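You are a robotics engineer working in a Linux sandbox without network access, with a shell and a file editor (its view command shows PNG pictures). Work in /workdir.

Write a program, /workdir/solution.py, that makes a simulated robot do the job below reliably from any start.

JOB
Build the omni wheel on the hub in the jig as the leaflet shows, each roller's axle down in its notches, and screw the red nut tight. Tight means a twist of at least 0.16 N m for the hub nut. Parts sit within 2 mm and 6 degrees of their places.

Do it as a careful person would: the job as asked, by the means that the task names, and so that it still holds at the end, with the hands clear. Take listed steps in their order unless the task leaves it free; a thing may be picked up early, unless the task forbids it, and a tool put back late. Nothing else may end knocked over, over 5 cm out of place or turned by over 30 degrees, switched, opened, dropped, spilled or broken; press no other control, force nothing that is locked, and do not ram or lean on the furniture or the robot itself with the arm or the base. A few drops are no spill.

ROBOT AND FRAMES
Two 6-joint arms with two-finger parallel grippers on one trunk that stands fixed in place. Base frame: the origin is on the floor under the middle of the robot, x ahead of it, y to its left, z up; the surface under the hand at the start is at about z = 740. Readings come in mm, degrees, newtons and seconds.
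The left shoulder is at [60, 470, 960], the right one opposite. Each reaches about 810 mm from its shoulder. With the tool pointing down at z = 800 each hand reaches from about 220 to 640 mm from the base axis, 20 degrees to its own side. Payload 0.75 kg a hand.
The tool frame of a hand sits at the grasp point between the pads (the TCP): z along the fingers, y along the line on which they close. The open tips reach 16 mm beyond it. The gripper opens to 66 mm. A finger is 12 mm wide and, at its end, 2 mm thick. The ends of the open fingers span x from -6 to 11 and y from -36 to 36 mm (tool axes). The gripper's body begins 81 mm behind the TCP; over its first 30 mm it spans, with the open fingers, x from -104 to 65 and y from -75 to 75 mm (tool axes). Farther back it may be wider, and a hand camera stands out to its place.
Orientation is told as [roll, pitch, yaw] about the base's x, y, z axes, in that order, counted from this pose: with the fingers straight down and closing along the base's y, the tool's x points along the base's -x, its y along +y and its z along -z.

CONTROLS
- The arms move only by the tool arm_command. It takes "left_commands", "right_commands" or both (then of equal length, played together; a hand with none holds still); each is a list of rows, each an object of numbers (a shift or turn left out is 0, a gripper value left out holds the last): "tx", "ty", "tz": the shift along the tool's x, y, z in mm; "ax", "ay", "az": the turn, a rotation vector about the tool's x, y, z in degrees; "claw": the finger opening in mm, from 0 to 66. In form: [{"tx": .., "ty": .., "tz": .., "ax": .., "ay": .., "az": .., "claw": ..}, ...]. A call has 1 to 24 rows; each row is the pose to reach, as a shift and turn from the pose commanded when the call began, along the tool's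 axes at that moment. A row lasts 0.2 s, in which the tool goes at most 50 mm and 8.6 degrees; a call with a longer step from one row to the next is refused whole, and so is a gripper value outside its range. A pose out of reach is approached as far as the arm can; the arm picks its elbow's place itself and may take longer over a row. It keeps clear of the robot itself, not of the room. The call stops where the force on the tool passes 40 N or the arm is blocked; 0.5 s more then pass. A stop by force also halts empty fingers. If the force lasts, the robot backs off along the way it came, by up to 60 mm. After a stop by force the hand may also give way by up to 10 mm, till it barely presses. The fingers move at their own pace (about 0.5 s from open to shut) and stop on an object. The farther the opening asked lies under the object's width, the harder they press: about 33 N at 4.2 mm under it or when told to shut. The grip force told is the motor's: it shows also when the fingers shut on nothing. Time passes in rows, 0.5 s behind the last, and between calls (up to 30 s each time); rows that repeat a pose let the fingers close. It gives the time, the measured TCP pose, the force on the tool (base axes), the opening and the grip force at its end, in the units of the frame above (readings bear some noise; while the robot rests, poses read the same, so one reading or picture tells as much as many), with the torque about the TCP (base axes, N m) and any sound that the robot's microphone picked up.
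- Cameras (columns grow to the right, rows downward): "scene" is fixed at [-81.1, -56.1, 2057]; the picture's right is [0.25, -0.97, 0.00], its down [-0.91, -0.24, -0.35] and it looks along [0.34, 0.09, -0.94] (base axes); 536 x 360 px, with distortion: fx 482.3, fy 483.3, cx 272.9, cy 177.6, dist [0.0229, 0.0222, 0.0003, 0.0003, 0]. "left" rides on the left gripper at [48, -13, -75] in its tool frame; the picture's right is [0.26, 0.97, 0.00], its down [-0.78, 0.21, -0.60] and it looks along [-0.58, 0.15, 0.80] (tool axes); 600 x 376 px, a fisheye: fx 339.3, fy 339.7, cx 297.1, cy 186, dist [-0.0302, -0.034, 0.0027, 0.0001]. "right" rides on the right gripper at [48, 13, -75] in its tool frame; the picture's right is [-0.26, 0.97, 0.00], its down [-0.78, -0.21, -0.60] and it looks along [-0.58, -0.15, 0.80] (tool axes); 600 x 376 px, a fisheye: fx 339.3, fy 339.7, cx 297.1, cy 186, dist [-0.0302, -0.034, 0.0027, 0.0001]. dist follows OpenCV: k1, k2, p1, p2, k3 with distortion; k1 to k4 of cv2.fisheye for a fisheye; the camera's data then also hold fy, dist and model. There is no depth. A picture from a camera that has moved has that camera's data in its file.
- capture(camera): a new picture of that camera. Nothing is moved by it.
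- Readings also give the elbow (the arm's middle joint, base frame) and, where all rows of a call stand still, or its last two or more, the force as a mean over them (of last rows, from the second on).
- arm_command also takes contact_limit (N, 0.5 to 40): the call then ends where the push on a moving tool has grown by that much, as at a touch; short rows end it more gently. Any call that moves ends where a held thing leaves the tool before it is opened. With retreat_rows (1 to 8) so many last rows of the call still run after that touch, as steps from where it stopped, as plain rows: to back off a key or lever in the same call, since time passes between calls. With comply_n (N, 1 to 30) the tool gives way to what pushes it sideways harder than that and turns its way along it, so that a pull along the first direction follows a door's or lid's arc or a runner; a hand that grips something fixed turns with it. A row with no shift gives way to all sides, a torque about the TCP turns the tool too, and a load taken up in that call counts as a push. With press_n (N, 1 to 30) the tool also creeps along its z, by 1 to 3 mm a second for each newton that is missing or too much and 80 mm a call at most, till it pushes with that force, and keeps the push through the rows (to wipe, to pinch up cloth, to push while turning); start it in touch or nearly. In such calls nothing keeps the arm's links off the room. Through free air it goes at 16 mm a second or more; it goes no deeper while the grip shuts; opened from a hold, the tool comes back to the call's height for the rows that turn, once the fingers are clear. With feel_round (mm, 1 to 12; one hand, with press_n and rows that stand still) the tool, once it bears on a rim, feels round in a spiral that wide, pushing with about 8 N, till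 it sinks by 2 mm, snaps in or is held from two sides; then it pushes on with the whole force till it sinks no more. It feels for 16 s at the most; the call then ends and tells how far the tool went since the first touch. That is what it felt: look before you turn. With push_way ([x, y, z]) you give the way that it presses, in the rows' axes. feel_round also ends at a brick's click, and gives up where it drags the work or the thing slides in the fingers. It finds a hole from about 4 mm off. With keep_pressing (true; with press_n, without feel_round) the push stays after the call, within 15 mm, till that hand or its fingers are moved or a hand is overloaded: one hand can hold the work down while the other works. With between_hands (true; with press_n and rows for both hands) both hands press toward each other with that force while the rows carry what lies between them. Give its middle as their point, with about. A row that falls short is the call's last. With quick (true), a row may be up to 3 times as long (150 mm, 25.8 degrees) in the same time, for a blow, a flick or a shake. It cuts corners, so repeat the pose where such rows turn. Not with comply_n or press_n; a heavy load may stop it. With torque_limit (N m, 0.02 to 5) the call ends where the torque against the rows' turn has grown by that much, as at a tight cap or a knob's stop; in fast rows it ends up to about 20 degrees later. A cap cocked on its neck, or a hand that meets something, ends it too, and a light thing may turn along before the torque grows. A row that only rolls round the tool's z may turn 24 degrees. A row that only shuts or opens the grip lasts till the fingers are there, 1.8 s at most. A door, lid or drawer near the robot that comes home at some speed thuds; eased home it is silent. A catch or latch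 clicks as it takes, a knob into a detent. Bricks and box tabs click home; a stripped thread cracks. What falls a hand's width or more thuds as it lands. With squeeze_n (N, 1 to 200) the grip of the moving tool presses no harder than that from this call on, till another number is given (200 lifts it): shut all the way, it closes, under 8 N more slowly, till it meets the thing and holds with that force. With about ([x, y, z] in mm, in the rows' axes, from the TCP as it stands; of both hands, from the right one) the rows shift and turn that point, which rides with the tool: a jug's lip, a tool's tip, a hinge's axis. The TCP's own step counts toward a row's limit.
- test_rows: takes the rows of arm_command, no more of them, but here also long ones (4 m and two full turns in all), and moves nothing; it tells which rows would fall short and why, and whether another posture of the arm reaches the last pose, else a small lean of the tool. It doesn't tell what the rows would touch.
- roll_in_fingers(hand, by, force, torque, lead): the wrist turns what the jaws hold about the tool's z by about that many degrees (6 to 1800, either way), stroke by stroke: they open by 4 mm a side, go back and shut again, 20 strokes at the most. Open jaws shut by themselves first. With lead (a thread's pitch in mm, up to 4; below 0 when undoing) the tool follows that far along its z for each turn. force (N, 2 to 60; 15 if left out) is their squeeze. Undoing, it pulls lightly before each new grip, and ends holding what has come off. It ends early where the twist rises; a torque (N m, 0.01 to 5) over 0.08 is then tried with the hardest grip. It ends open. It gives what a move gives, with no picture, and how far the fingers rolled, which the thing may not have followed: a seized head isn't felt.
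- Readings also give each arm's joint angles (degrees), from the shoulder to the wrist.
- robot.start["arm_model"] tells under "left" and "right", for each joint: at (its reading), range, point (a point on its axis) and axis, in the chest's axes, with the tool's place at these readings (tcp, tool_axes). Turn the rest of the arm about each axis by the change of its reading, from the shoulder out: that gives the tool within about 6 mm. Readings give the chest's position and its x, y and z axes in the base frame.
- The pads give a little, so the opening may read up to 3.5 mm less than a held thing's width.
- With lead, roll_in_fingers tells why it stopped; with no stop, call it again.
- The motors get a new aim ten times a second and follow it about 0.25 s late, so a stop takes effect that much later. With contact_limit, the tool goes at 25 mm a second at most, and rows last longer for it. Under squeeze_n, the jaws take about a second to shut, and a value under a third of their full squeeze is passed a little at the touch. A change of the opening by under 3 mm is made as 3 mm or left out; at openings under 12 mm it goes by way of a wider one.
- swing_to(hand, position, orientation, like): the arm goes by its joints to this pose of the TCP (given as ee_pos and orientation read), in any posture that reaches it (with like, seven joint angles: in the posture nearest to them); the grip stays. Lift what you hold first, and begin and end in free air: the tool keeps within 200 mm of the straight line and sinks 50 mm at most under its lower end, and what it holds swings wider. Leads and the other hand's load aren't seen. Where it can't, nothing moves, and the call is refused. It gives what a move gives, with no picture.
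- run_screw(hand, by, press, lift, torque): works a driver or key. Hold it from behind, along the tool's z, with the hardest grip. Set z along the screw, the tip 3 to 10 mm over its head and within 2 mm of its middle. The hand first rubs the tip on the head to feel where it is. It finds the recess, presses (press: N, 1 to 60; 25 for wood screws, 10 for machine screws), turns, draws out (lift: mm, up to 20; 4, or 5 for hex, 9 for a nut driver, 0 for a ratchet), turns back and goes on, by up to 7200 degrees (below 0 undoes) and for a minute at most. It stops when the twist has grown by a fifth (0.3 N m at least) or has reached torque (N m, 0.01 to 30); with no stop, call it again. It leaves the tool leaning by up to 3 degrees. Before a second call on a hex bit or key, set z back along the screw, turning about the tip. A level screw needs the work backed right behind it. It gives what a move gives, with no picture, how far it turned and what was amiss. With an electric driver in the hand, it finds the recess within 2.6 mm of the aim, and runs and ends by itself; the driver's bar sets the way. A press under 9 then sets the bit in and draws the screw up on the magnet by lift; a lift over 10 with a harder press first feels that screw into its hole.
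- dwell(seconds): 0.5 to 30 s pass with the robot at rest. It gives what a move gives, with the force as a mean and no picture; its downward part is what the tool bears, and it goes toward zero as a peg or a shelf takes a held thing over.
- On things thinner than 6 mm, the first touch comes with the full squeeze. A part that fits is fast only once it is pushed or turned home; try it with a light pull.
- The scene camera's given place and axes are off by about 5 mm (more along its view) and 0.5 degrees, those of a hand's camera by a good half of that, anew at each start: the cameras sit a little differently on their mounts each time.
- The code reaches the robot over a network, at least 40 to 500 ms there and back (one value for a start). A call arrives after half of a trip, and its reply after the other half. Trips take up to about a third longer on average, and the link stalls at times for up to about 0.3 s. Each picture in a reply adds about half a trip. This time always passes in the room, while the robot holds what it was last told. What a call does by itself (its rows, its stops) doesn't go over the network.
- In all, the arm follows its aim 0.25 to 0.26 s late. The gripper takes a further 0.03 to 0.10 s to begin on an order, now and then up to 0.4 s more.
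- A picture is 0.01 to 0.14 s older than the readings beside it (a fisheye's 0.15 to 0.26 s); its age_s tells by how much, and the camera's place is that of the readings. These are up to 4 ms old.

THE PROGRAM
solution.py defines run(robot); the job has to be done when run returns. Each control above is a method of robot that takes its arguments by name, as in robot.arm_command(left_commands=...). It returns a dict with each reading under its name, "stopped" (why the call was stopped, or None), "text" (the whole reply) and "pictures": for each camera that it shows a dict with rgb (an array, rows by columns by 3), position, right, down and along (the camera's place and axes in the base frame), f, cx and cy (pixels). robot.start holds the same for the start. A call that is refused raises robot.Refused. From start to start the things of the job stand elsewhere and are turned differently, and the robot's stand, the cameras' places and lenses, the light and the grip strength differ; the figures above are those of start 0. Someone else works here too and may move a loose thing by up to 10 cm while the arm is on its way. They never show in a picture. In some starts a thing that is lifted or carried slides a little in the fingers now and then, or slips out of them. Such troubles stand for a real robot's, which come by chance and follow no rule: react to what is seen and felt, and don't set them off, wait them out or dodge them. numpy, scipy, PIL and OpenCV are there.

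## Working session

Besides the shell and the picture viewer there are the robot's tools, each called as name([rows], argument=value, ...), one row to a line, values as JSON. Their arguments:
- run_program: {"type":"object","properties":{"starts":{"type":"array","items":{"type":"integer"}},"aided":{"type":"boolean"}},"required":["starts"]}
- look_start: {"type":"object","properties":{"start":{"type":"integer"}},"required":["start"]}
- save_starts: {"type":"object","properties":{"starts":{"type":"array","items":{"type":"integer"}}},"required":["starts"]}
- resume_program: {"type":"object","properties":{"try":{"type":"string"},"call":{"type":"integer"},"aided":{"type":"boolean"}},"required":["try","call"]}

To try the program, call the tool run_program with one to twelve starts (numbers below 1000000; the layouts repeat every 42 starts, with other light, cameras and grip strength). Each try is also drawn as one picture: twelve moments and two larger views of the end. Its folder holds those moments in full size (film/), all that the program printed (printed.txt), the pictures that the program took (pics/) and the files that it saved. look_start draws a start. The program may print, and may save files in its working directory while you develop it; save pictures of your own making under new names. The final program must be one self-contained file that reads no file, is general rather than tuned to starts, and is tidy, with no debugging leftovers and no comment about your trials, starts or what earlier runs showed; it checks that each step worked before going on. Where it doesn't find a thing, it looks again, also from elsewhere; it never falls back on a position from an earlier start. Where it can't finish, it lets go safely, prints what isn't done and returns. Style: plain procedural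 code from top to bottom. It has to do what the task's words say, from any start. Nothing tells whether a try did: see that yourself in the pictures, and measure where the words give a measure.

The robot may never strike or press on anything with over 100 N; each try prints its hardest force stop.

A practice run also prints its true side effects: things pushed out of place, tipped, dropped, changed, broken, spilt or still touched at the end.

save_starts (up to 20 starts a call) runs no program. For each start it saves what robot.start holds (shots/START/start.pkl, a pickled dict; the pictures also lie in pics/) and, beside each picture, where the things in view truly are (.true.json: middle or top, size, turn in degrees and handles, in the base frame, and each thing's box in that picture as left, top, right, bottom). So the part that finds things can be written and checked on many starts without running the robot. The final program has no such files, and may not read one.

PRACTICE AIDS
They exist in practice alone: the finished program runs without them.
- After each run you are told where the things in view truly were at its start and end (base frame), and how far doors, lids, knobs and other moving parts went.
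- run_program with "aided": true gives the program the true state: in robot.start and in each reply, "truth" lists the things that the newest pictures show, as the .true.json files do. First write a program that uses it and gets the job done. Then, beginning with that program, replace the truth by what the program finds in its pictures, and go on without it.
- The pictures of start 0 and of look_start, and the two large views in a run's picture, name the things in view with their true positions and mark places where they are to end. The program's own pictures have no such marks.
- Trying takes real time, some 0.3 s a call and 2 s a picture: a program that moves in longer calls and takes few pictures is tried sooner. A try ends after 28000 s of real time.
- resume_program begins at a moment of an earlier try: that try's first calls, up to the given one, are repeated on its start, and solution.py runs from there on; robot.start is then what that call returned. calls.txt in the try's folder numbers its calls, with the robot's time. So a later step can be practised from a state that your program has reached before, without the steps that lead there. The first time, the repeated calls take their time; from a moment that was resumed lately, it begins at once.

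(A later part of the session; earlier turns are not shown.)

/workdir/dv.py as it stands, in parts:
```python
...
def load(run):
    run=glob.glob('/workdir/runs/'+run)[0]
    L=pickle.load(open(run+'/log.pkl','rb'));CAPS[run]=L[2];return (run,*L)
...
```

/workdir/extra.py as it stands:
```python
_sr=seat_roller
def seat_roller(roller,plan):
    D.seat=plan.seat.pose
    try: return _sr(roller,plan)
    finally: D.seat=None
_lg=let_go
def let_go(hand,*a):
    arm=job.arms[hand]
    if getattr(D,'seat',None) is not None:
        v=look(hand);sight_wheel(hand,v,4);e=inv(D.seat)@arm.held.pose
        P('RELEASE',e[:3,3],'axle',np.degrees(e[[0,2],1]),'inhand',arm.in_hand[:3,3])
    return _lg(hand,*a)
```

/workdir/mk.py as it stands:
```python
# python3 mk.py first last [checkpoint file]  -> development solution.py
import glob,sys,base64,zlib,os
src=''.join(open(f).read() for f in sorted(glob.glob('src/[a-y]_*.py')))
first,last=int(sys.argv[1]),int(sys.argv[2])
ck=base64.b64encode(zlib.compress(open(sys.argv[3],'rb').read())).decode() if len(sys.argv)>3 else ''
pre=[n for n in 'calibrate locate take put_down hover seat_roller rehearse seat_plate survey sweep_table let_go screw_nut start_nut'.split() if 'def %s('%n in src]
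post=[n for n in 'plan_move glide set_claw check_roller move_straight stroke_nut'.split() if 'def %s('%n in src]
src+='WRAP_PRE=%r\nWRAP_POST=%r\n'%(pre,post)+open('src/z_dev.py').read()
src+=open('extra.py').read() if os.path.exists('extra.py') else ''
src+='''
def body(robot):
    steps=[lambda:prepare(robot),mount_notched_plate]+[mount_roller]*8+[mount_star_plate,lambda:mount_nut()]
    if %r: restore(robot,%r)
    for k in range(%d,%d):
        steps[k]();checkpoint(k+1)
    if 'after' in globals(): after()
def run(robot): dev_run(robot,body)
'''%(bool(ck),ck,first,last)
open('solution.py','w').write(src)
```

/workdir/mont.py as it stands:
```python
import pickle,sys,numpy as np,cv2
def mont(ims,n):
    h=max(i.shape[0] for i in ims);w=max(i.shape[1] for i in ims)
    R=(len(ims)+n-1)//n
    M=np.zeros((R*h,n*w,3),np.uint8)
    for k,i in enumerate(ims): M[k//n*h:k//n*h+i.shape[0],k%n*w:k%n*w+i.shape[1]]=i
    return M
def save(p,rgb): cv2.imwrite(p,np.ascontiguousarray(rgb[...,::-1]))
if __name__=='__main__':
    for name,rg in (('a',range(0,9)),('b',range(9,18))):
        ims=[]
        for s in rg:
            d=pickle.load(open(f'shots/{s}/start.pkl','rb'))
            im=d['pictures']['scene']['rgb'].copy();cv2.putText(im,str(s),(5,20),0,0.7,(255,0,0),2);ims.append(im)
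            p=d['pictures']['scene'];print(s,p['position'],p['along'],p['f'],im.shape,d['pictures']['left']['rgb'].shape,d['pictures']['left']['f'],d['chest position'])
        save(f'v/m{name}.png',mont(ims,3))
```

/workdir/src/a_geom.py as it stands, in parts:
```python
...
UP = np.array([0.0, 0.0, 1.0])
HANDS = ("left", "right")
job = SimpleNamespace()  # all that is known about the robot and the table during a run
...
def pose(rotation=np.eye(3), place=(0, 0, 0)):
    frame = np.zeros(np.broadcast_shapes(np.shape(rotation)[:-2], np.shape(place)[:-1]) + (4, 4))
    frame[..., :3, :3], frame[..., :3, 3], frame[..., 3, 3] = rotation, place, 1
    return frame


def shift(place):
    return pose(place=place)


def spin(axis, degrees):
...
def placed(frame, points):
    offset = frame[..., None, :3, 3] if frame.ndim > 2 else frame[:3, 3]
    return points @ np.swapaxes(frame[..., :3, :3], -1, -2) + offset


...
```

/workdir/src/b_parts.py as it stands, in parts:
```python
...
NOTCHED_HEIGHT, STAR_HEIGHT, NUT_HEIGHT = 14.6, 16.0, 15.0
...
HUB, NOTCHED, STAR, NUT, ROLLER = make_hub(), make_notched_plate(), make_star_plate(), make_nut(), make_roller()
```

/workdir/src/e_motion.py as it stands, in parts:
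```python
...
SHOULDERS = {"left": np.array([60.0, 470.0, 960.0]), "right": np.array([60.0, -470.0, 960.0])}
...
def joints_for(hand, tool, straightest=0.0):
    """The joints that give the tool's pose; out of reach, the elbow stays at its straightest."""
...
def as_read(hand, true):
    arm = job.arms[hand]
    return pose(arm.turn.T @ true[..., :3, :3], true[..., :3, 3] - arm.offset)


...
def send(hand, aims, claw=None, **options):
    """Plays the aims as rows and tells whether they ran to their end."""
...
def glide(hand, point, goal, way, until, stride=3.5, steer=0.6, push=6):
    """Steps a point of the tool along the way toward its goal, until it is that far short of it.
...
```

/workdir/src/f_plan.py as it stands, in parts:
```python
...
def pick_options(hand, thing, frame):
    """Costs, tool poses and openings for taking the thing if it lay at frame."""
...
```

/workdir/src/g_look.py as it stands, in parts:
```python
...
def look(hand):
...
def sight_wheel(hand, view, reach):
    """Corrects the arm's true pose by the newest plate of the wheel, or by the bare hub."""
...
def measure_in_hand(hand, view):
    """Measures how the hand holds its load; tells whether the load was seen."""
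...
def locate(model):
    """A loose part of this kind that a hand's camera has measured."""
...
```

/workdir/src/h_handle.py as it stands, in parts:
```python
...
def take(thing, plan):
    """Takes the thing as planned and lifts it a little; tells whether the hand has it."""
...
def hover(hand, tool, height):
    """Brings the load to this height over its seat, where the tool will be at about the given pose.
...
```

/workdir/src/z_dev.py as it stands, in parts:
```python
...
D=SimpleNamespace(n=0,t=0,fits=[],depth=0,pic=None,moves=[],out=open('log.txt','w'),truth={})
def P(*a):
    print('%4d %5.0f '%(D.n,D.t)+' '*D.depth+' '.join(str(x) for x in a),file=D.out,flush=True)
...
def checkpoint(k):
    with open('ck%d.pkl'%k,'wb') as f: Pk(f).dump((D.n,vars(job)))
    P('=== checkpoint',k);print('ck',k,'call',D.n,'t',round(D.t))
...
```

View /workdir/start0/pics/000_scene.png

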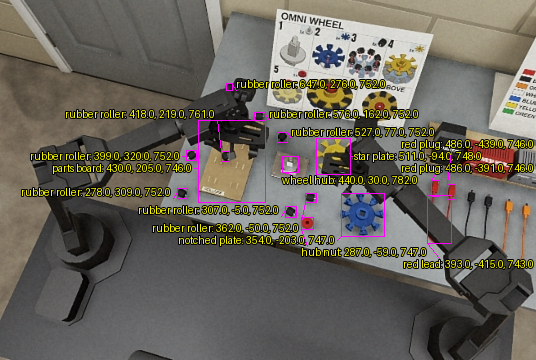

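```bash
cd /workdir && ls runs/015_start0 runs/015_start0/film; sed -n 1,140p runs/015_start0/log.txt | cut -c1-190
```

```text
runs/015_start0:
calls.txt
ck1.pkl
ck10.pkl
ck11.pkl
ck2.pkl
ck3.pkl
ck4.pkl
ck5.pkl
ck6.pkl
ck7.pkl
ck8.pkl
ck9.pkl
film
film.png
log.pkl
log.txt
pics
printed.txt
solution.py

runs/015_start0/film:
00_0s.png
01_30s.png
02_53s.png
03_90s.png
04_133s.png
05_186s.png
06_234s.png
07_322s.png
08_445s.png
09_578s.png
10_643s.png
11_737s.png
   3     6 calibrate left
   6    17  travel left <[427.2  45.4 889.1] y120.0 t5.0> err [-3.1 -0.2 -1.8] [0.5 0.4 0.1] j [-49.  54.  45.  -1.  76.  11.] True
   7    17  fit fingers #7 98 0.94 d [-3.3 -1.  -0.4] own [ 0.8 -3.4  0.4] rot [-0.1 -0.   0.2]
   7    17  fit hub #7 464 0.88 d [ 7.4  4.1 -1.2] own [-7.4 -4.2 -1.2] rot [-1.8  1.   0.2]
   8    20  travel left <[431.5  37.9 859.7] y120.0 t5.0> err [1.9 0.7 1.4] [-0.2 -0.1 -0. ] j [-49.  60.  41.   1.  75.  11.] True
   9    20  fit hub #9 432 0.88 d [0.1 0.5 0.6] own [-0.1 -0.5  0.6] rot [-0.   0.2 -0.1]
   9    20 -> True
   9    20 calibrate right
  12    30  travel left <[ 175.4  590.2 1011.9] y-135.1 t2.2> err [0.3 1.  2.5] [ 0.2 -0.1 -0.1] j [ 45. -25. 120.   0.  85.   0.] True
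  15    39  travel right <[422.7   4.9 887. ] y-120.0 t10.0> err [-1.9  0.8  0.4] [-0.  0. -0.] j [52. 60. 36.  1. 74. -8.] True
  16    39  fit fingers #16 97 0.93 d [ 3.3 -1.   0.6] own [-0.9 -3.3 -0.4] rot [0.  0.  0.1]
  16    39  fit hub #16 423 0.83 d [-3.7  4.8  5. ] own [ 4.1 -4.5  5. ] rot [-2.7 -2.8  1.7]
  17    43  travel right <[425.1   9.1 856.8] y-120.0 t15.0> err [ 0.5 -0.1  1.3] [ 0.1 -0.2  0. ] j [51. 57. 47.  6. 61. -9.] True
  18    43  fit hub #18 354 0.77 d [1.  0.1 0.9] own [-1.  -0.1  0.9] rot [ 0.1 -0.3 -0.4]
  18    43 -> True
  18    43 survey
  21    53  travel right <[ 176.5 -588.5 1005.9] y137.7 t4.1> err [1.8 0.8 1.2] [ 0.  -0.1  0.1] j [-44. -25. 120.   0.  85.   0.] True
  22    53 === checkpoint 1
  22    53 locate notched plate
  24    61  travel right <[ 332.2 -214.   834.3] y-150.0 t5.0> err [-0.8 -2.3 -0.5] [-0.1  0.3 -0.1] j [ 41.  26. 106.   4.  45.  11.] True
  25    61  fit notched plate #25 774 0.92 d [ 5.6  2.4 -2.4] own [ 3.4 -5.1 -2.4] rot [-1.2  0.3  0.9]
  25    61 -> notched plate[ 352. -204.  740.]
  25    61 plan_move notched plate[ 352. -204.  740.] [.] -> plan(right 2.5 g82 <[436.6  29.  771.2] y179.2 t0.0>)
  25    61 rehearse plan(right 2.5 g82 <[436.6  29.  771.2] y179.2 t0.0>)
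  26    67  travel right <[436.   28.6 870.6] y-140.8 t15.0> err [ 0.3  0.7 -0.5] [-0.   0.  -0.1] j [53. 64. 30. -0. 71. 17.] True
  27    67  fit hub #27 231 0.77 d [-1.2  0.4 -0.9] own [ 1.2 -0.3 -0.9] rot [-0.3 -0.1  0.2]
  28    69  travel right <[436.   28.6 837.6] y-140.8 t15.0> err [1.  0.6 0.8] [-0.2 -0.2 -0.2] j [53. 66. 34. -0. 65. 17.] True
  29    69  fit hub #29 259 0.72 d [ 0.3  0.1 -0.3] own [-0.3 -0.1 -0.3] rot [ 0.2  0.  -0.3]
  29    69 -> True
  29    69 take notched plate[ 352. -204.  740.] plan(right 2.5 g82 <[436.6  29.  771.2] y179.2 t0.0>)
  31    76  travel right <[ 357.8 -215.7  816.4] y-58.9 t14.0> err [3.4 1.2 2. ] [-0.1 -0.5  0.1] j [  31.   33.   99.   24.   49. -103.] True
  32    76  fit notched plate #32 667 0.91 d [2.9 0.8 0.1] own [ 1.2 -2.7  0. ] rot [-0.6  0.1  0.1]
  33    78  travel right <[ 357.4 -209.4  792.2] y-58.7 t13.5> err [3.8 0.7 1.8] [ 0.1 -0.6 -0.3] j [  32.   37.  100.   25.   45. -104.] True
  34    78  fit notched plate #34 607 0.90 d [-0.5 -0.1  0. ] own [-0.1  0.5  0. ] rot [-0.1  0.1 -0.2]
  35    80   nudge [-2.   1.2 -5.7] got [-1.5  2.2 -5.3] F 4.3 off 
  36    81   nudge [-1.4  0.6 -5.9] got [-0.7  0.8 -6.4] F 4.1 off 
  37    82   nudge [-1.4  0.9 -5.8] got [-0.9  1.2 -5.8] F 3.7 off 
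  38    83   nudge [-1.3  0.9 -5.8] got [-1.9  1.2 -5. ] F 4.6 off 
  39    84   nudge [-0.1  0.2 -2.9] got [-0.2 -0.2 -4.2] F 4.4 off 
  39    84  glide right [ 3.3  0.  15.3] [ 353.8 -202.7  747.4] [-0.1  0.2 -1. ] 6 -> 4.9
  40    85   nudge [-0.3  0.7 -2.9] got [-0.3 -0.1 -2.8] F 4.3 off 
  41    86   nudge [-0.2  0.7 -1.7] got [-0.6  0.7 -2. ] F 4.6 off 
  41    86  glide right [ 3.3  0.  15.3] [ 353.8 -202.7  747.4] [-0.1  0.2 -1. ] 0.3 -> -0.0
  42    88  set_claw right 0 -> None
  43    90  move_straight right [ 0.  0. 25.] -> True
  44    90  fit notched plate #44 538 0.88 d [-0.4  0.6 -0.2] own [ 0.5  0.4 -0.2] rot [-0.   0.2  0.1]
  44    90 -> True
  44    90 seat_plate notched plate[ 350. -204.  764.] plan(right 2.5 g82 <[436.6  29.  771.2] y179.2 t0.0>)
  46    97  travel right <[436.2  28.8 848.2] y-140.8 t15.4> err [-0.7 -0.4 -0.9] [-0.3  0.2 -0. ] j [53. 65. 34. -1. 66. 17.] True
  47    97  fit notched plate #47 538 0.88 d [-0.1 -0.1 -0. ] own [-0.1 -0.1 -0. ] rot [-0.   0.1  0. ]
  48    98   nudge [ 1.   0.3 -3.5] got [ 1.1  0.6 -2.3] F 3.0 off 
  49   100   nudge [ 0.3 -0.1 -3.5] got [ 0.3  0.4 -4.2] F 3.2 off 
  50   101   nudge [ 0.1 -0.4 -3.5] got [ 0.2  0.2 -3.3] F 3.7 off 
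  51   102   nudge [ 0.  -0.5 -3.5] got [-0.4 -0.3 -3.3] F 2.9 off 
  52   103   nudge [ 0.2 -0.3 -3.5] got [ 0.2 -0.1 -2.9] F 4.0 off 
  53   104   nudge [ 0.1 -0.3 -3.5] got [ 0.7 -0.4 -2.9] F 3.5 off 
  54   105   nudge [-0.3 -0.  -3.5] got [ 0.3 -0.3 -3.2] F 3.8 off 
  55   106   nudge [-0.5  0.1 -0.8] got [ 0.2 -0.3 -2.1] F 3.0 off 
  55   106  glide right [ 5.4  0.  21.1] [436.6  29.  771.2] [-0. -0. -1.] 31.8 -> 30.5
  56   107   nudge [-0.   0.  -3.5] got [-0.6  0.  -3. ] F 3.6 off 
  57   108   nudge [-0.   0.  -3.5] got [ 0.1  0.3 -2.6] F 3.8 off 
  58   109   nudge [-0.   0.  -3.5] got [-0.2 -0.3 -3.3] F 2.3 off 
  59   110   nudge [-0.   0.  -3.5] got [ 0.   0.3 -3.4] F 4.4 off 
  60   111   nudge [-0.   0.  -3.5] got [ 0.  -0.3 -4.1] F 2.0 off 
  61   112   nudge [-0.   0.  -3.5] got [-0.3  0.  -4.4] F 4.1 off 
  62   113   nudge [-0.   0.  -3.5] got [ 0.2  0.  -2.8] F 4.1 off 
  63   114   nudge [-0.   0.  -3.5] got [ 0.1  0.1 -3.5] F 3.4 off 
  64   115   nudge [-0.   0.  -2.9] got [-0.1 -0.2 -3.2] F 3.7 off 
  64   115  glide right [ 5.4  0.  21.1] [436.6  29.  771.2] [-0. -0. -1.] 0.5 -> 0.2
  64   115  let_go right 10
  65   116   set_claw right 43.7 -> None
  66   118   move_straight right [-4.2 -3.3 29.5] -> True
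  67   118  fit notched plate #67 516 0.92 d [-0.5 -0.5  0.3] own [-0.5 -0.6  0.3] rot [-0.2 -0.1  0. ]
  67   118 -> True
  67   118 === checkpoint 2
  67   118 locate roller
  70   128  travel right <[ 177.2 -588.7 1007.1] y137.8 t4.2> err [ 1.  -0.4  3.2] [-0.3 -0.4  0.2] j [-45. -25. 120.   0.  85.  -0.] True
  72   135  travel left <[629.4 274.9 816. ] y-179.8 t10.0> err [-2.5 -1.3 -3.5] [ 0.1  0.8 -0.2] j [-20.  66.  38.   3.  66. -21.] True
  73   135  fit roller #73 62 1.00 d [-0.8  3.3  1.2] own [ 2.9 -1.7  1.2] rot [ 1.  -0.  -3.4]
  73   135 -> roller[641. 275. 752.]
  73   135 plan_move roller[641. 275. 752.] [8] -> plan(left 0.5 g7 <[401.7  64.9 782.2] y134.2 t0.0>)
  73   135 take roller[641. 275. 752.] plan(left 0.5 g7 <[401.7  64.9 782.2] y134.2 t0.0>)
  74   139  travel left <[632.5 283.  817.4] y-137.6 t10.8> err [-0.3 -0.8 -1.3] [ 0.  -0.1 -0.1] j [-18.  65.  40.   1.  64. -60.] True
  75   139  fit roller #75 62 1.00 d [-0.7 -0.3 -0. ] own [-0.3 -0.7  0. ] rot [-0.5  0.  -0.5]
  76   141  travel left <[636.3 280.9 792.8] y-138.2 t10.6> err [-0.6 -0.8 -0.2] [0.2 0.  0. ] j [-18.  68.  38.   0.  63. -60.] True
  77   141  fit roller #77 62 1.00 d [ 0.2  0.3 -0.3] own [-0.1  0.3 -0.3] rot [ 0.5 -0.   0.2]
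  78   143   nudge [ 1.6 -0.2 -5.8] got [-0.5  0.8 -8.9] F 2.9 off 
  79   144   nudge [ 2.7 -1.1 -5.5] got [ 2.7 -0.3 -5.3] F 2.8 off 
  80   145   nudge [ 1.8 -1.3 -5.7] got [ 1.2 -0.5 -5. ] F 4.3 off 
  81   146   nudge [ 1.4 -1.1 -4.4] got [ 2.8 -1.4 -5.3] F 2.6 off 
  81   146  glide left [ 3.3  0.  15.3] [641.4 274.9 748.1] [ 0.2 -0.1 -1. ] 6 -> 4.8
  82   147   nudge [ 0.2 -0.3 -3. ] got [ 0.1 -0.5 -3.4] F 3.2 off 
  83   148   nudge [ 0.1 -0.1 -1.1] got [ 0.7 -0.8 -1. ] F 2.8 off 
  83   148  glide left [ 3.3  0.  15.3] [641.4 274.9 748.1] [ 0.2 -0.1 -1. ] 0.3 -> 0.3
  84   150  set_claw left 0 -> None
  85   152  move_straight left [ 0.  0. 25.] -> True
  86   152  fit roller #86 44 0.71 d [ 0.3  0.3 -0. ] own [-0.1  0.4 -0. ] rot [ 0.1 -0.  -0. ]
  86   152 -> True
  86   152 seat_roller roller[640. 276. 775.] plan(left 0.5 g7 <[401.7  64.9 782.2] y134.2 t0.0>)
  86   152  hover left <[400.1  63.6 794.4] y44.3 t4.1> 31
  90   166   travel left <[400.1  63.6 837.4] y44.3 t4.1> err [2.2 0.4 1.9] [ 0.  -0.2  0.3] j [-49.  55.  54.  -2.  71.  87.] True
  91   166   fit notched plate #91 490 0.82 d [-1.4 -1.1  1.1] own [1.3 1.1 1.1] rot [ 0.1  0.3 -0.1]
  91   166   fit roller #91 44 0.71 d [ 0.  -0.1 -0. ] own [-0.1  0.  -0. ] rot [ 0.4  0.  -0. ]
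  92   168   travel left <[400.   63.5 825.4] y44.3 t3.7> err [1.7 0.1 1.3] [-0.1 -0.1  0.2] j [-49.  55.  56.  -1.  69.  87.] True
  93   168   fit notched plate #93 483 0.83 d [ 0.  -0.1 -0. ] own [-0.   0.1 -0. ] rot [ 0.1 -0.1 -0.1]
  93   168   fit roller #93 44 0.71 d [-0.1 -0.  -0.2] own [ 0.1  0.1 -0.2] rot [-0.1 -0.   0. ]
  93   168  -> <[401.7  64.9 782.2] y134.2 t0.0>
  94   170   nudge [-0.7  0.6 -3.5] got [ 0.4  0.8 -2.6] F 4.2 off [-1.2 -1.  29.5]
  95   171   nudge [-0.9  0.1 -3.5] got [-1.3  0.1 -3.9] F 3.6 off [-0.2 -0.2 25.6]
  96   172   nudge [-0.2  0.  -3.5] got [-0.2  0.2 -2.7] F 4.4 off [ 0.1 -0.2 22.9]
  97   173   nudge [-0.  -0.1 -1.9] got [-0.4 -0.1 -2.6] F 3.9 off [ 0.3  0.2 20.3]
  97   173  glide left [ 2.8  0.1 12.3] [401.7  64.9 782.2] [-0. -0. -1.] 21 -> 20.3
  98   173  fit notched plate #98 492 0.87 d [-0.1 -0.2 -0. ] own [ 0.1  0.2 -0. ] rot [-0.1  0.  -0.1]
  98   173  fit roller #98 44 0.71 d [-0. -0. -0.] own [ 0.  0. -0.] rot [ 0.  -0.  -0.1]
  99   175   nudge [ 0.2  0.3 -2.5] got [-0.3  1.5 -2.7] F 3.8 off [ 1.2 -0.2 17.7]
 100   176   nudge [ 0.4 -0.6 -2.5] got [ 0.6 -0.5 -2.3] F 4.3 off [ 0.4 -0.2 15.4]
 101   177   nudge [ 0.1 -0.3 -1.4] got [-1.1  1.  -3.6] F 3.2 off [ 1.9 -0.2 11.8]
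 101   177  glide left [ 2.8  0.1 12.3] [401.7  64.9 782.2] [-0. -0. -1.] 14 -> 11.8
 102   178   nudge [ 0.   0.  -3.5] got [ 0.9 -0.8 -2.1] F 3.7 off [ 0.7 -0.2  9.7]
 103   179   nudge [ 0.   0.  -3.5] got [ 0.6 -0.5 -2.6] F 4.3 off [-0.1 -0.3  7.1]
 104   180   nudge [-0.   0.  -3.5] got [ 0.1 -0.1 -3.5] F 3.9 off [-0.3 -0.3  3.6]
 105   181   nudge [-0.   0.  -3.1] got [-0.2  0.3 -2.1] F 7.0 off [ 0.1 -0.4  1.5]
 106   182   nudge [-0.  0. -1.] got [ 0.2  0.2 -0.6] F 6.3 off [ 0.1 -0.7  0.9]
 106   182  glide left [ 2.8  0.1 12.3] [401.7  64.9 782.2] [-0. -0. -1.] 0.5 -> 0.9
 107   182  fit notched plate #107 463 0.84 d [0.7 0.  0.9] own [-0.7 -0.   0.9] rot [2.2 2.8 0.3]
 107   182  RELEASE [-0.6  0.5  2.3] axle [0.  0.1] inhand [ 2.8  0.1 12.3]
 107   182  let_go left
 108   184   set_claw left 28.8 -> None
 109   186   move_straight left [ 1.7  0.2 29.9] -> True
 110   186  fit notched plate #110 547 0.85 d [-1.4  1.  -0.8] own [ 1.4 -1.  -0.8] rot [-2.2 -2.7 -0.3]
 110   186   fit roller #110 40 0.83 d [-0.2 -0.8  1. ] own [-0.4  0.7  1. ] rot [1. 0. 0.]
 110   186  check_roller . roller[402.  65. 782.] <[401.7  64.9 782.2] y134.2 t0.0> -> True
 110   186 -> True
 110   186 === checkpoint 3
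 110   186 locate roller
 112   194  travel left <[512.7  78.8 816.2] y-149.6 t10.0> err [-0.5 -2.2  1.4] [-0.1 -0.2 -0.3] j [-42.  65.  39.   5.  66. -73.] True
 113   194  fit roller #113 62 1.00 d [-1.   2.9 -0.5] own [ 2.   2.3 -0.5] rot [1.8 0.  3.3]
 113   194  fit roller #113 61 0.98 d [ 3.   3.  -0.8] own [ 3.7  2.1 -0.8] rot [-1.   0.  -3.3]
 113   194 -> roller[523.  77. 752.]
 113   194 plan_move roller[523.  77. 752.] [7] -> plan(left 0.5 g5 <[486.6  28.4 782.3] y-0.8 t0.0>)
```

View /workdir/runs/015_start0/film.png

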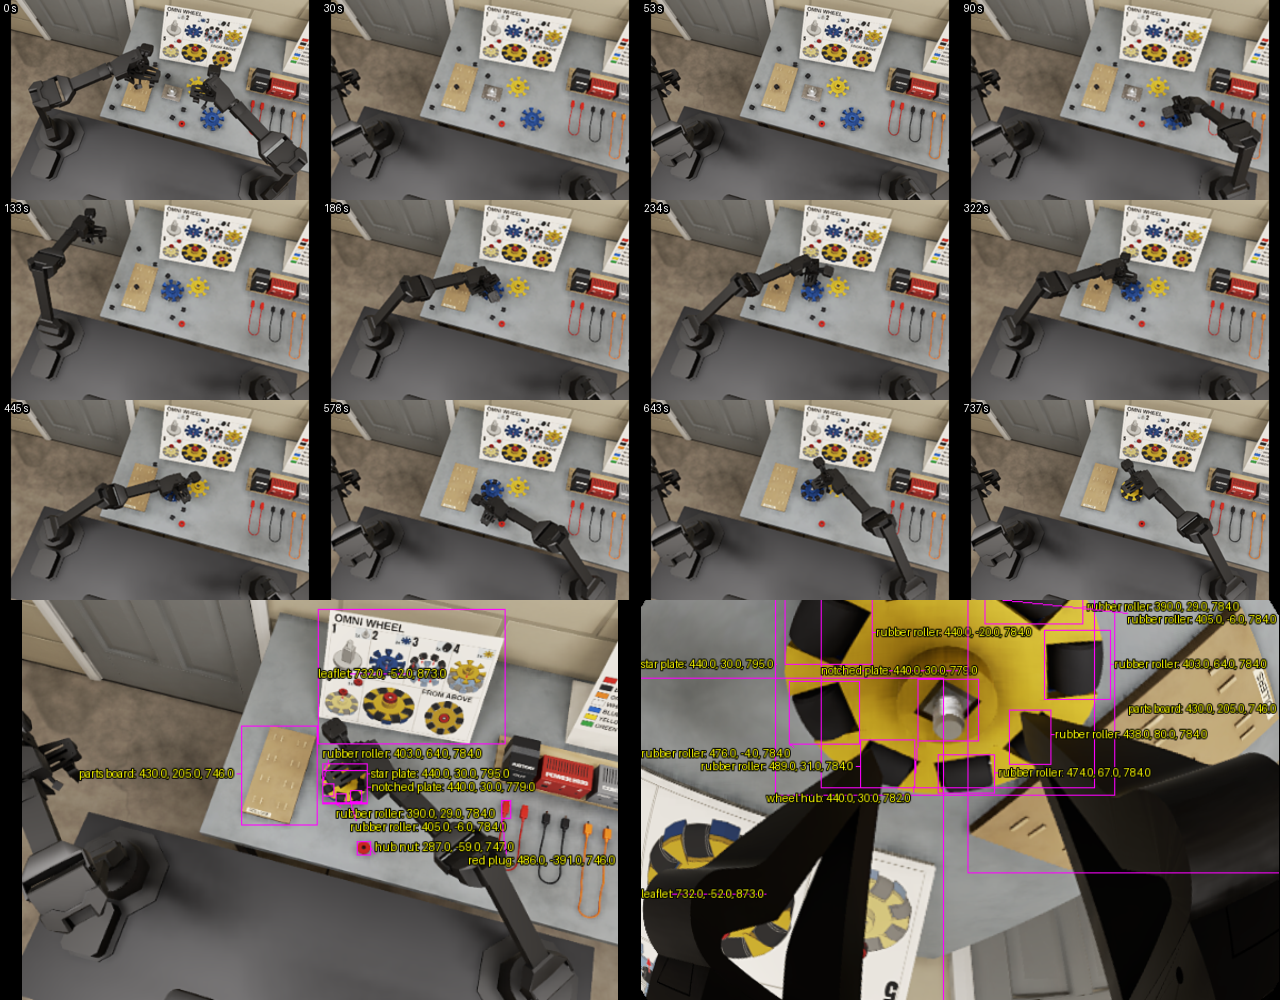

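```bash
cd /workdir && tail -60 runs/015_start0/log.txt | cut -c1-190; cat runs/015_start0/printed.txt | head -40; cat t3.py
```

```text
 516   688  fit notched plate #516 314 0.86 d [-0.2 -0.3 -0. ] own [ 0.2  0.3 -0. ] rot [ 0.  -0.1  0.2]
 516   688   fit roller #516 40 0.82 d [0.  0.5 1.3] own [-0.3  0.4  1.3] rot [ 0.8 -0.   0.3]
 516   688  check_roller . roller[471.  -7. 782.] <[471.4  -6.8 782.2] y-45.8 t0.0> -> True
 516   688 -> True
 516   688 === checkpoint 10
 516   688 locate star plate
 517   690  travel right <[ 496.2 -102.   834.3] y-150.0 t5.0> err [1.  2.6 1.9] [ 0.3 -0.2  0.1] j [39. 61. 41.  3. 73. 10.] True
 518   690  fit star plate #518 487 0.92 d [-4.5 -1.9 -2.2] own [-3.   3.9 -2.2] rot [-0.7 -0.4 -2.2]
 518   690 -> star plate[505. -96. 740.]
 518   690 plan_move star plate[505. -96. 740.] [.] -> plan(right 1.2 g101 <[436.6  29.  785.8] y179.2 t0.0>)
 518   690 rehearse plan(right 1.2 g101 <[436.6  29.  785.8] y179.2 t0.0>)
 519   694  travel right <[436.   28.5 872. ] y-130.8 t15.0> err [-1.5  1.6  1.3] [-0.1  0.2  0.1] j [52. 65. 28.  3. 72.  4.] True
 520   694  fit notched plate #520 318 0.80 d [-3.2 -1.5 -1.9] own [ 3.2  1.6 -1.9] rot [ 0.2 -0.1  0.4]
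 521   697  travel right <[436.   28.5 839. ] y-130.8 t15.0> err [ 0.6  0.8 -1. ] [-0.3  0.1  0. ] j [52. 66. 33.  3. 66.  3.] True
 522   697  fit notched plate #522 416 0.84 d [0.3 0.1 0.3] own [-0.3 -0.1  0.3] rot [ 0.  -0.  -0.3]
 522   697 -> True
 522   697 take star plate[505. -96. 740.] plan(right 1.2 g101 <[436.6  29.  785.8] y179.2 t0.0>)
 523   700  travel right <[ 491.7 -104.3  817.3] y-147.1 t15.8> err [ 1.9 -0.6 -0.8] [-0. -0.  0.] j [39. 53. 62.  2. 50.  8.] True
 524   700  fit star plate #524 473 0.92 d [ 3.8 -0.4 -0.8] own [ 3.7  0.7 -0.9] rot [ 0.3  0.1 -0.7]
 525   702  travel right <[ 501.2 -101.3  793.3] y-147.9 t16.0> err [-1.9 -1.2 -2.7] [-0.6  0.3  0.5] j [39. 57. 60.  2. 49.  8.] True
 526   702  fit star plate #526 430 0.86 d [-0.3 -0.1 -0.1] own [-0.3 -0.2 -0.1] rot [-0.  -0.1 -0.1]
 527   704   nudge [ 2.9  1.6 -5.3] got [ 3.6  0.7 -5.6] F 3.8 off 
 528   705   nudge [ 1.7  1.8 -5.6] got [ 2.3  1.5 -6.4] F 3.8 off 
 529   706   nudge [ 1.3  1.5 -5.7] got [ 1.9  1.4 -4.9] F 4.0 off 
 530   707   nudge [ 0.4  0.8 -3.8] got [ 0.6  0.6 -3.9] F 4.1 off 
 530   707  glide right [ 3.3  0.  15.3] [508.8 -96.5 748.8] [ 0.2  0.1 -1. ] 6 -> 5.9
 531   708   nudge [ 0.5  0.5 -2.9] got [ 0.7  0.8 -2.9] F 4.3 off 
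 532   709   nudge [ 0.4  0.4 -2.5] got [ 0.   0.2 -1.6] F 3.8 off 
 533   710   nudge [ 0.2  0.1 -0.9] got [ 0.2  0.2 -1. ] F 4.4 off 
 533   710  glide right [ 3.3  0.  15.3] [508.8 -96.5 748.8] [ 0.2  0.1 -1. ] 0.3 -> 0.2
 534   712  set_claw right 0 -> None
 535   714  move_straight right [ 0.  0. 25.] -> True
 536   714  fit star plate #536 370 0.84 d [ 0.4  0.3 -0.6] own [ 0.3  0.4 -0.6] rot [ 0.   0.  -0.1]
 536   714 -> True
 536   714 seat_plate star plate[507. -97. 761.] plan(right 1.2 g101 <[436.6  29.  785.8] y179.2 t0.0>)
 537   717  travel right <[436.6  29.2 851.4] y-130.7 t14.6> err [-0.5  1.9 -3.2] [-0.2 -0.1 -0. ] j [52. 66. 31.  3. 68.  4.] True
 538   717  fit star plate #538 330 0.75 d [ 0.   0.  -0.1] own [ 0.   0.  -0.1] rot [0.1 0.1 0.1]
 539   718   nudge [ 0.9 -1.  -3.5] got [ 2.5 -2.6 -4.7] F 3.2 off 
 540   720   nudge [-0.6  0.6 -3.5] got [ 0.1  0.5 -1.6] F 2.6 off 
 541   721   nudge [-0.7  0.3 -3.5] got [ 0.2  0.1 -1.3] F 3.7 off 
 542   722   nudge [-0.8  0.2 -3.5] got [ 0.2  0.8 -2.5] F 4.0 off 
 543   723   nudge [-0.9 -0.3 -3.5] got [-2.   0.  -4.8] F 3.3 off 
 544   724   nudge [ 0.3 -0.2 -3.5] got [ 0.1  0.1 -2.9] F 3.9 off 
 545   725   nudge [ 0.2 -0.3 -2.8] got [-0.1  0.  -3. ] F 3.5 off 
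 546   726   nudge [0.  0.  4.2] got [-0.2 -0.8 -0.5] F 1.0 off 
 546   726  glide right [ 6.4  0.  24.1] [436.6  29.  785.8] [-0. -0. -1.] 17.2 -> 16.5
 547   727   nudge [ 0.   0.  -3.5] got [-0.3 -0.9 -1.7] F 1.6 off 
 548   728   nudge [ 0.   0.  -3.5] got [ 0.8  0.6 -0.2] F 4.0 off 
 549   729   nudge [ 0.   0.  -3.5] got [ 0.6  0.  -3.3] F 3.5 off 
 550   730   nudge [-0.   0.  -3.5] got [ 0.2  0.2 -3.4] F 3.9 off 
 551   731   nudge [-0.   0.  -3.5] got [ 0.1 -0.1 -3.9] F 4.1 off 
 552   732   nudge [-0.   0.  -3.5] got [-0.1 -0.3 -3.1] F 5.3 off 
 553   733   nudge [0.  0.  5.4] got [ 0.  -0.1 -0.1] F 0.8 off 
 553   733  glide right [ 6.4  0.  24.1] [436.6  29.  785.8] [-0. -0. -1.] 0.5 -> 0.8
 553   733  let_go right 10
 554   734   set_claw right 43.3 -> None
 555   736   move_straight right [-3.3 -3.7 29.6] -> True
 556   736  fit star plate #556 336 0.87 d [-0.3 -0.9  0.6] own [-0.3 -0.9  0.6] rot [ 0.3 -0.1 -0.2]
 556   736 -> True
 556   736 === checkpoint 11
ck 1 call 22 t 53
ck 2 call 67 t 118
ck 3 call 110 t 186
ck 4 call 146 t 236
ck 5 call 253 t 361
ck 6 call 291 t 407
ck 7 call 330 t 459
ck 8 call 401 t 540
ck 9 call 445 t 606
ck 10 call 516 t 688
ck 11 call 556 t 736
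from dv import *
import json
rng=np.random.default_rng(0)
def thing(m,f): return SimpleNamespace(model=m,pose=f,measured=True,moves=0)
for s in map(int,sys.argv[1:]):
    T={}
    for c in ('scene','left','right'):
        for t in json.load(open(f'shots/{s}/pics/000_{c}.true.json'))['things']: T[(t['name'],tuple(t['centre']))]=t
    job.arms={h:SimpleNamespace(turn=Rotation.from_rotvec(unit(rng.normal(size=3))*5,degrees=True).as_matrix(),offset=rng.normal(size=3)*6,held=None,parked=False) for h in HANDS}
    job.things=[];job.fixtures=[prism(oblong(900,900),540,740)]
    for (n,c),t in T.items():
        m={'wheel hub':HUB,'notched plate':NOTCHED,'star plate':STAR,'hub nut':NUT,'rubber roller':ROLLER}.get(n)
        if m: job.things.append(thing(m,shift((c[0],c[1],c[2] if m is ROLLER else 740))@spin('z',t['yaw'])))
        if n=='parts board': job.fixtures+=solids_at(shift((c[0],c[1],740))@spin('z',t['yaw']),[prism(oblong(65,130),-20,9)])
    hub=[t for t in job.things if t.model is HUB][0];hx,hy=hub.pose[:2,3];o=f'{s} hub {hx:.0f},{hy:.0f}: ';t0=time.time()
    def room():
        R=np.minimum(np.minimum(MAP[...,0]-(hx-220),hx+185-MAP[...,0]),np.minimum(hy+370-MAP[...,1],MAP[...,1]-(hy-380)))
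        for t in job.things:
            if t.pose[2,3]<765: R=np.minimum(R,norm(MAP-t.pose[:2,3],axis=2)-{'roller':14,'nut':16}.get(t.model.name,60))
        job.room=np.minimum(R,np.maximum(abs(MAP[...,0]-hx+10)-130,abs(MAP[...,1]-hy-175)-65))
    def do(t,seats):
        global o
        for k in range(3):
            room();p=plan_move(t,seats);o+=f"{p.hand[0]}{p.cost+(p.seat.urgency if p.seat else 0):.0f}"+('>' if not p.seat else ' ')
            if p.seat: t.pose=p.seat.pose;return p.seat
            t.pose=p.spot;t.moves+=1
    g=lambda m:[t for t in job.things if t.model is m]
    b=g(NOTCHED)[0];do(b,[make_seat(b,hub.pose@shift(UP*31.5))]);o+='| '
    F=[b.pose@spin('z',45*k)@shift(SEAT) for k in range(8)];R=g(ROLLER);job.things+=(ghost:=[thing(ROLLER,f) for f in F])
    seats=[make_seat(t,t.pose) for t in ghost];job.things=job.things[:-8];pk=' '.join('/'.join('%.0f'%x.options[h][0].min() for h in HANDS) for x in seats)
    for r in R:
        x=do(r,seats);seats=[y for y in seats if y is not x]
    o+='| ';b=g(STAR)[0];do(b,[make_seat(b,hub.pose@shift(UP*46.1))]);b=g(NUT)[0];do(b,[make_seat(b,hub.pose@shift(UP*62.1))])
    print(o,'  pockets',pk,f'{time.time()-t0:.0f}s',flush=True)
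```

```bash
cd /workdir && python3 - <<'E'
from dv import *
import json,os
for s in sorted(map(int,os.listdir('shots'))):
    T={}
    for c in ('scene','left','right'):
        for t in json.load(open(f'shots/{s}/pics/000_{c}.true.json'))['things']: T[t['name']]=t
    h=np.array(T['wheel hub']['centre']);n=np.array(T['hub nut']['centre']) if 'hub nut' in T else None
    print(s,h[:2],[round(norm((h-SHOULDERS[k])[:2])) for k in HANDS],'nut',n,n is not None and [round(norm((n-SHOULDERS[k])[:2])) for k in HANDS])
print(T['hub nut'],T['wheel hub'])
import pickle
st=pickle.load(open('shots/0/start.pkl','rb'));print([ (j['range']) for j in st['arm_model']['left']['joints']] if 'joints' in st['arm_model']['left'] else st['arm_model']['left'])
E
```

```text
0 [440.  30.] [581, 628] nut [287. -59. 747.] [576, 470]
1 [490. -20.] [652, 622] nut [ 382. -245.  747.] [784, 393]
2 [440. -70.] [660, 552] nut [ 578. -200.  747.] [847, 584]
3 [490.  30.] [615, 659] nut [458. 315. 747.] [427, 880]
4 [ 440. -170.] [744, 484] nut [340. -94. 747.] [630, 469]
5 [490. -20.] [652, 622] nut [ 305. -131.  747.] [649, 418]
6 [490. 130.] [548, 738] nut [333. 136. 747.] [431, 665]
7 [490.  30.] [615, 659] nut [361.  57. 747.] [511, 607]
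8 [390.  80.] [511, 641] nut [467. 109. 747.] [544, 708]
9 [490. -20.] [652, 622] nut [399.  -5. 747.] [584, 575]
10 [490. 130.] [548, 738] nut [578. 172. 747.] [598, 825]
11 [490.  30.] [615, 659] nut [376.  47. 747.] [528, 606]
12 [490.  80.] [581, 698] nut [468. -48. 747.] [659, 587]
13 [540.  80.] [618, 730] nut [419. 365. 747.] [374, 909]
14 [ 490. -220.] [813, 497] nut [450.  57. 747.] [568, 656]
15 [490.  80.] [581, 698] nut [345. 105. 747.] [463, 642]
16 [490. -70.] [690, 587] nut [447. 210. 747.] [466, 782]
17 [490. -20.] [652, 622] nut [312. 204. 747.] [366, 720]
18 [390.  30.] [550, 599] nut [ 344. -108.  747.] [644, 460]
19 [390. -20.] [591, 558] nut [ 373. -335.  747.] [864, 341]
20 [490. -20.] [652, 622] nut [ 488. -131.  747.] [738, 546]
21 [440.  30.] [581, 628] nut [315.  41. 747.] [499, 571]
22 [490. -70.] [690, 587] nut [317. -25. 747.] [558, 514]
23 [440. -70.] [660, 552] nut [267. -53. 747.] [562, 466]
24 [440.  30.] [581, 628] nut [363. -47. 747.] [599, 520]
25 [440. -70.] [660, 552] nut [ 327. -106.  747.] [635, 451]
26 [490. -20.] [652, 622] nut [306. 107. 747.] [439, 627]
27 [540.  30.] [651, 693] nut [438.  41. 747.] [572, 636]
28 [490. -20.] [652, 622] nut [315.  -8. 747.] [542, 528]
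29 [490.  80.] [581, 698] nut [625.  95. 747.] [678, 799]
30 [490. -20.] [652, 622] nut [ 334. -136.  747.] [665, 432]
31 [440.  30.] [581, 628] nut [538.  53. 747.] [634, 709]
{'name': 'hub nut', 'centre': [538.0, 53.0, 747.0], 'size': [32.0, 32.0, 15.0], 'yaw': -98.0, 'tilt': 0, 'foot_top_z': [740.0, 755.0], 'box': [419, 160, 433, 182]} {'name': 'wheel hub', 'centre': [440.0, 30.0, 782.0], 'size': [48.0, 48.0, 69.0], 'yaw': -90.0, 'tilt': 0, 'foot_top_z': [747.0, 816.0], 'box': [384, 78, 431, 128]}
{'at': [51.29, 13.32, 0.0, 73.01, -0.03, 94.71, 51.06], 'range': [[-175.0, 175.0], [-104.0, 70.0], [0.0, 0.0], [2.0, 178.0], [-175.0, 175.0], [-105.0, 126.0], [-175.0, 175.0]], 'point': [[60.0, 470.0, -48.0], [60.0, 470.0, 0.0], [60.0, 470.0, 0.0], [139.5, 370.9, 278.2], [264.3, 215.1, 291.0], [326.7, 137.3, 297.4], [325.5, 138.8, 192.7]], 'axis': [[0.0, 0.0, -1.0], [0.7803, 0.6254, 0.0], [0.0, 0.0, 0.0], [0.7803, 0.6254, 0.0], [-0.6241, 0.7787, -0.0641], [0.7803, 0.6254, 0.0005], [0.0109, -0.0144, 0.9998]], 'slides': [False, False, False, False, False, False, False], 'tcp': [324.6, 140.1, 97.7], 'tool_axes': [[-0.9999, 0.0031, 0.0102], [0.0033, 0.9999, 0.0144], [-0.0101, 0.0144, -0.9998]]}
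```

```bash
cd /workdir && cp extra.py extra_base.py && cat >> extra.py <<'E'
def tr(tag):
    r=job.robot.capture(camera=H);t=[t for t in r['truth']['things'] if t['name']=='hub nut'] if isinstance(r['truth'],dict) else [t for t in r['truth'] if t['name']=='hub nut']
    P('TRUTH',tag,t and (t[0]['centre'],t[0]['yaw'],t[0]['tilt'],t[0]['foot_top_z']))
def mount_nut():
    global H
    seat=job.top.pose@shift(UP*STAR_HEIGHT)
    nut=locate(NUT);H=hand='left';arm=job.arms[hand]
    picks=pick_options(hand,nut,nut.pose);g=9
    plan=SimpleNamespace(cost=0,hand=hand,pick=picks[1][g],opening=picks[2][g],grasp=g,seat=None)
    assert take(nut,plan)
    tools=seat@NUT.twins@inv(arm.in_hand)
    J=joints_for(hand,as_read(hand,tools));k=abs(J[:,5]+130).argmin()
    fr=hover(hand,tools[k],24);P(fr)
    D.seat=seat
    glide(hand,arm.in_hand[:3,3],seat[:3,3],-UP,17)
    v=look(hand);sight_wheel(hand,v,4);measure_in_hand(hand,v);P('off',(inv(seat)@nut.pose)[:3,3]);tr('over')
    glide(hand,arm.in_hand[:3,3],seat[:3,3],-UP,0,stride=1.5,steer=0.3,push=5)
    v=look(hand);sight_wheel(hand,v,4);measure_in_hand(hand,v);P('off',(inv(seat)@nut.pose)[:3,3]);tr('down')
    checkpoint(20)
    for i in range(8):
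        c=shift(placed(arm.aim,arm.in_hand[:3,3]));R=pose(arm.turn.T)
        send(hand,[shift(-UP*0.2)@c@R@spin('z',-30)@inv(R)@inv(c)@arm.aim]);r=D.moves[-1][3];P(r[hand+'_force'],r[hand+'_wrist_torque'],r[hand+'_joint angles'],r['text'][-200:] if i==0 else '')
        v=look(hand);sight_wheel(hand,v,4);measure_in_hand(hand,v);P('off',(inv(seat)@nut.pose)[:3,3]);tr(i)
    checkpoint(21)
E
python3 mk.py 11 12 runs/015_start0/ck11.pkl && tail -3 runs/015_start0/calls.txt
```

```text
554 734.3 s arm_command
555 736.1 s arm_command
556 736.4 s capture
```

resume_program(try="015_start0", call=556, aided=true)

```text
start 0: the program ran to its end; ended at 839 s after 83 calls; force stops 0; side effects: omni cover is still touched; omni nut is still touched; picture: runs/016_start0/film.png
truly, at the start (base frame, mm): notched plate middle [354.0, -203.0, 747.0], turned -7.0 degrees; star plate middle [511.0, -94.0, 748.0], turned 75.0 degrees; rubber roller middle [399.0, 320.0, 752.0], turned -122.0 degrees; rubber roller middle [576.0, 162.0, 752.0], turned 13.0 degrees; rubber roller middle [362.0, -50.0, 752.0], turned 2.0 degrees; rubber roller middle [278.0, 309.0, 752.0], turned -11.0 degrees; rubber roller middle [307.0, -5.0, 752.0], turned 162.0 degrees; rubber roller middle [418.0, 219.0, 761.0], turned 142.0 degrees; rubber roller middle [527.0, 77.0, 752.0], turned 63.0 degrees; rubber roller middle [647.0, 276.0, 752.0], turned -48.0 degrees; hub nut middle [287.0, -59.0, 747.0], turned -79.0 degrees; wheel hub middle [440.0, 30.0, 782.0], turned -90.0 degrees; parts board middle [430.0, 205.0, 746.0], turned -90.0 degrees; red lead middle [393.0, -415.0, 743.0]; red plug middle [486.0, -391.0, 746.0], turned -90.0 degrees; red plug middle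 [486.0, -439.0, 746.0], turned -90.0 degrees
truly, at the end (base frame, mm): notched plate middle [439.0, 31.0, 781.0], turned -89.0 degrees; star plate middle [439.0, 32.0, 797.0], turned 90.0 degrees; rubber roller middle [389.0, 30.0, 784.0], turned -178.0 degrees; rubber roller middle [473.0, 67.0, 785.0], turned 42.0 degrees; rubber roller middle [475.0, -4.0, 788.0], turned -44.0 degrees; rubber roller middle [438.0, 81.0, 783.0], turned 90.0 degrees; rubber roller middle [439.0, -19.0, 788.0], turned 91.0 degrees; rubber roller middle [404.0, -5.0, 786.0], turned 45.0 degrees; rubber roller middle [489.0, 31.0, 787.0], turned 1.0 degrees; rubber roller middle [403.0, 65.0, 783.0], turned 136.0 degrees; hub nut middle [438.0, 33.0, 821.0], turned -102.0 degrees; wheel hub middle [439.0, 31.0, 783.0], turned -90.0 degrees; parts board middle [430.0, 205.0, 746.0], turned -90.0 degrees; leaflet middle [732.0, -52.0, 873.0], turned -86.0 degrees; black lead middle [388.0, -520.0, 743.0]; red lead middle [393.0, -415.0, 743.0]
ck 20 call 609 t 811
ck 21 call 639 t 838
ck 12 call 639 t 838
```

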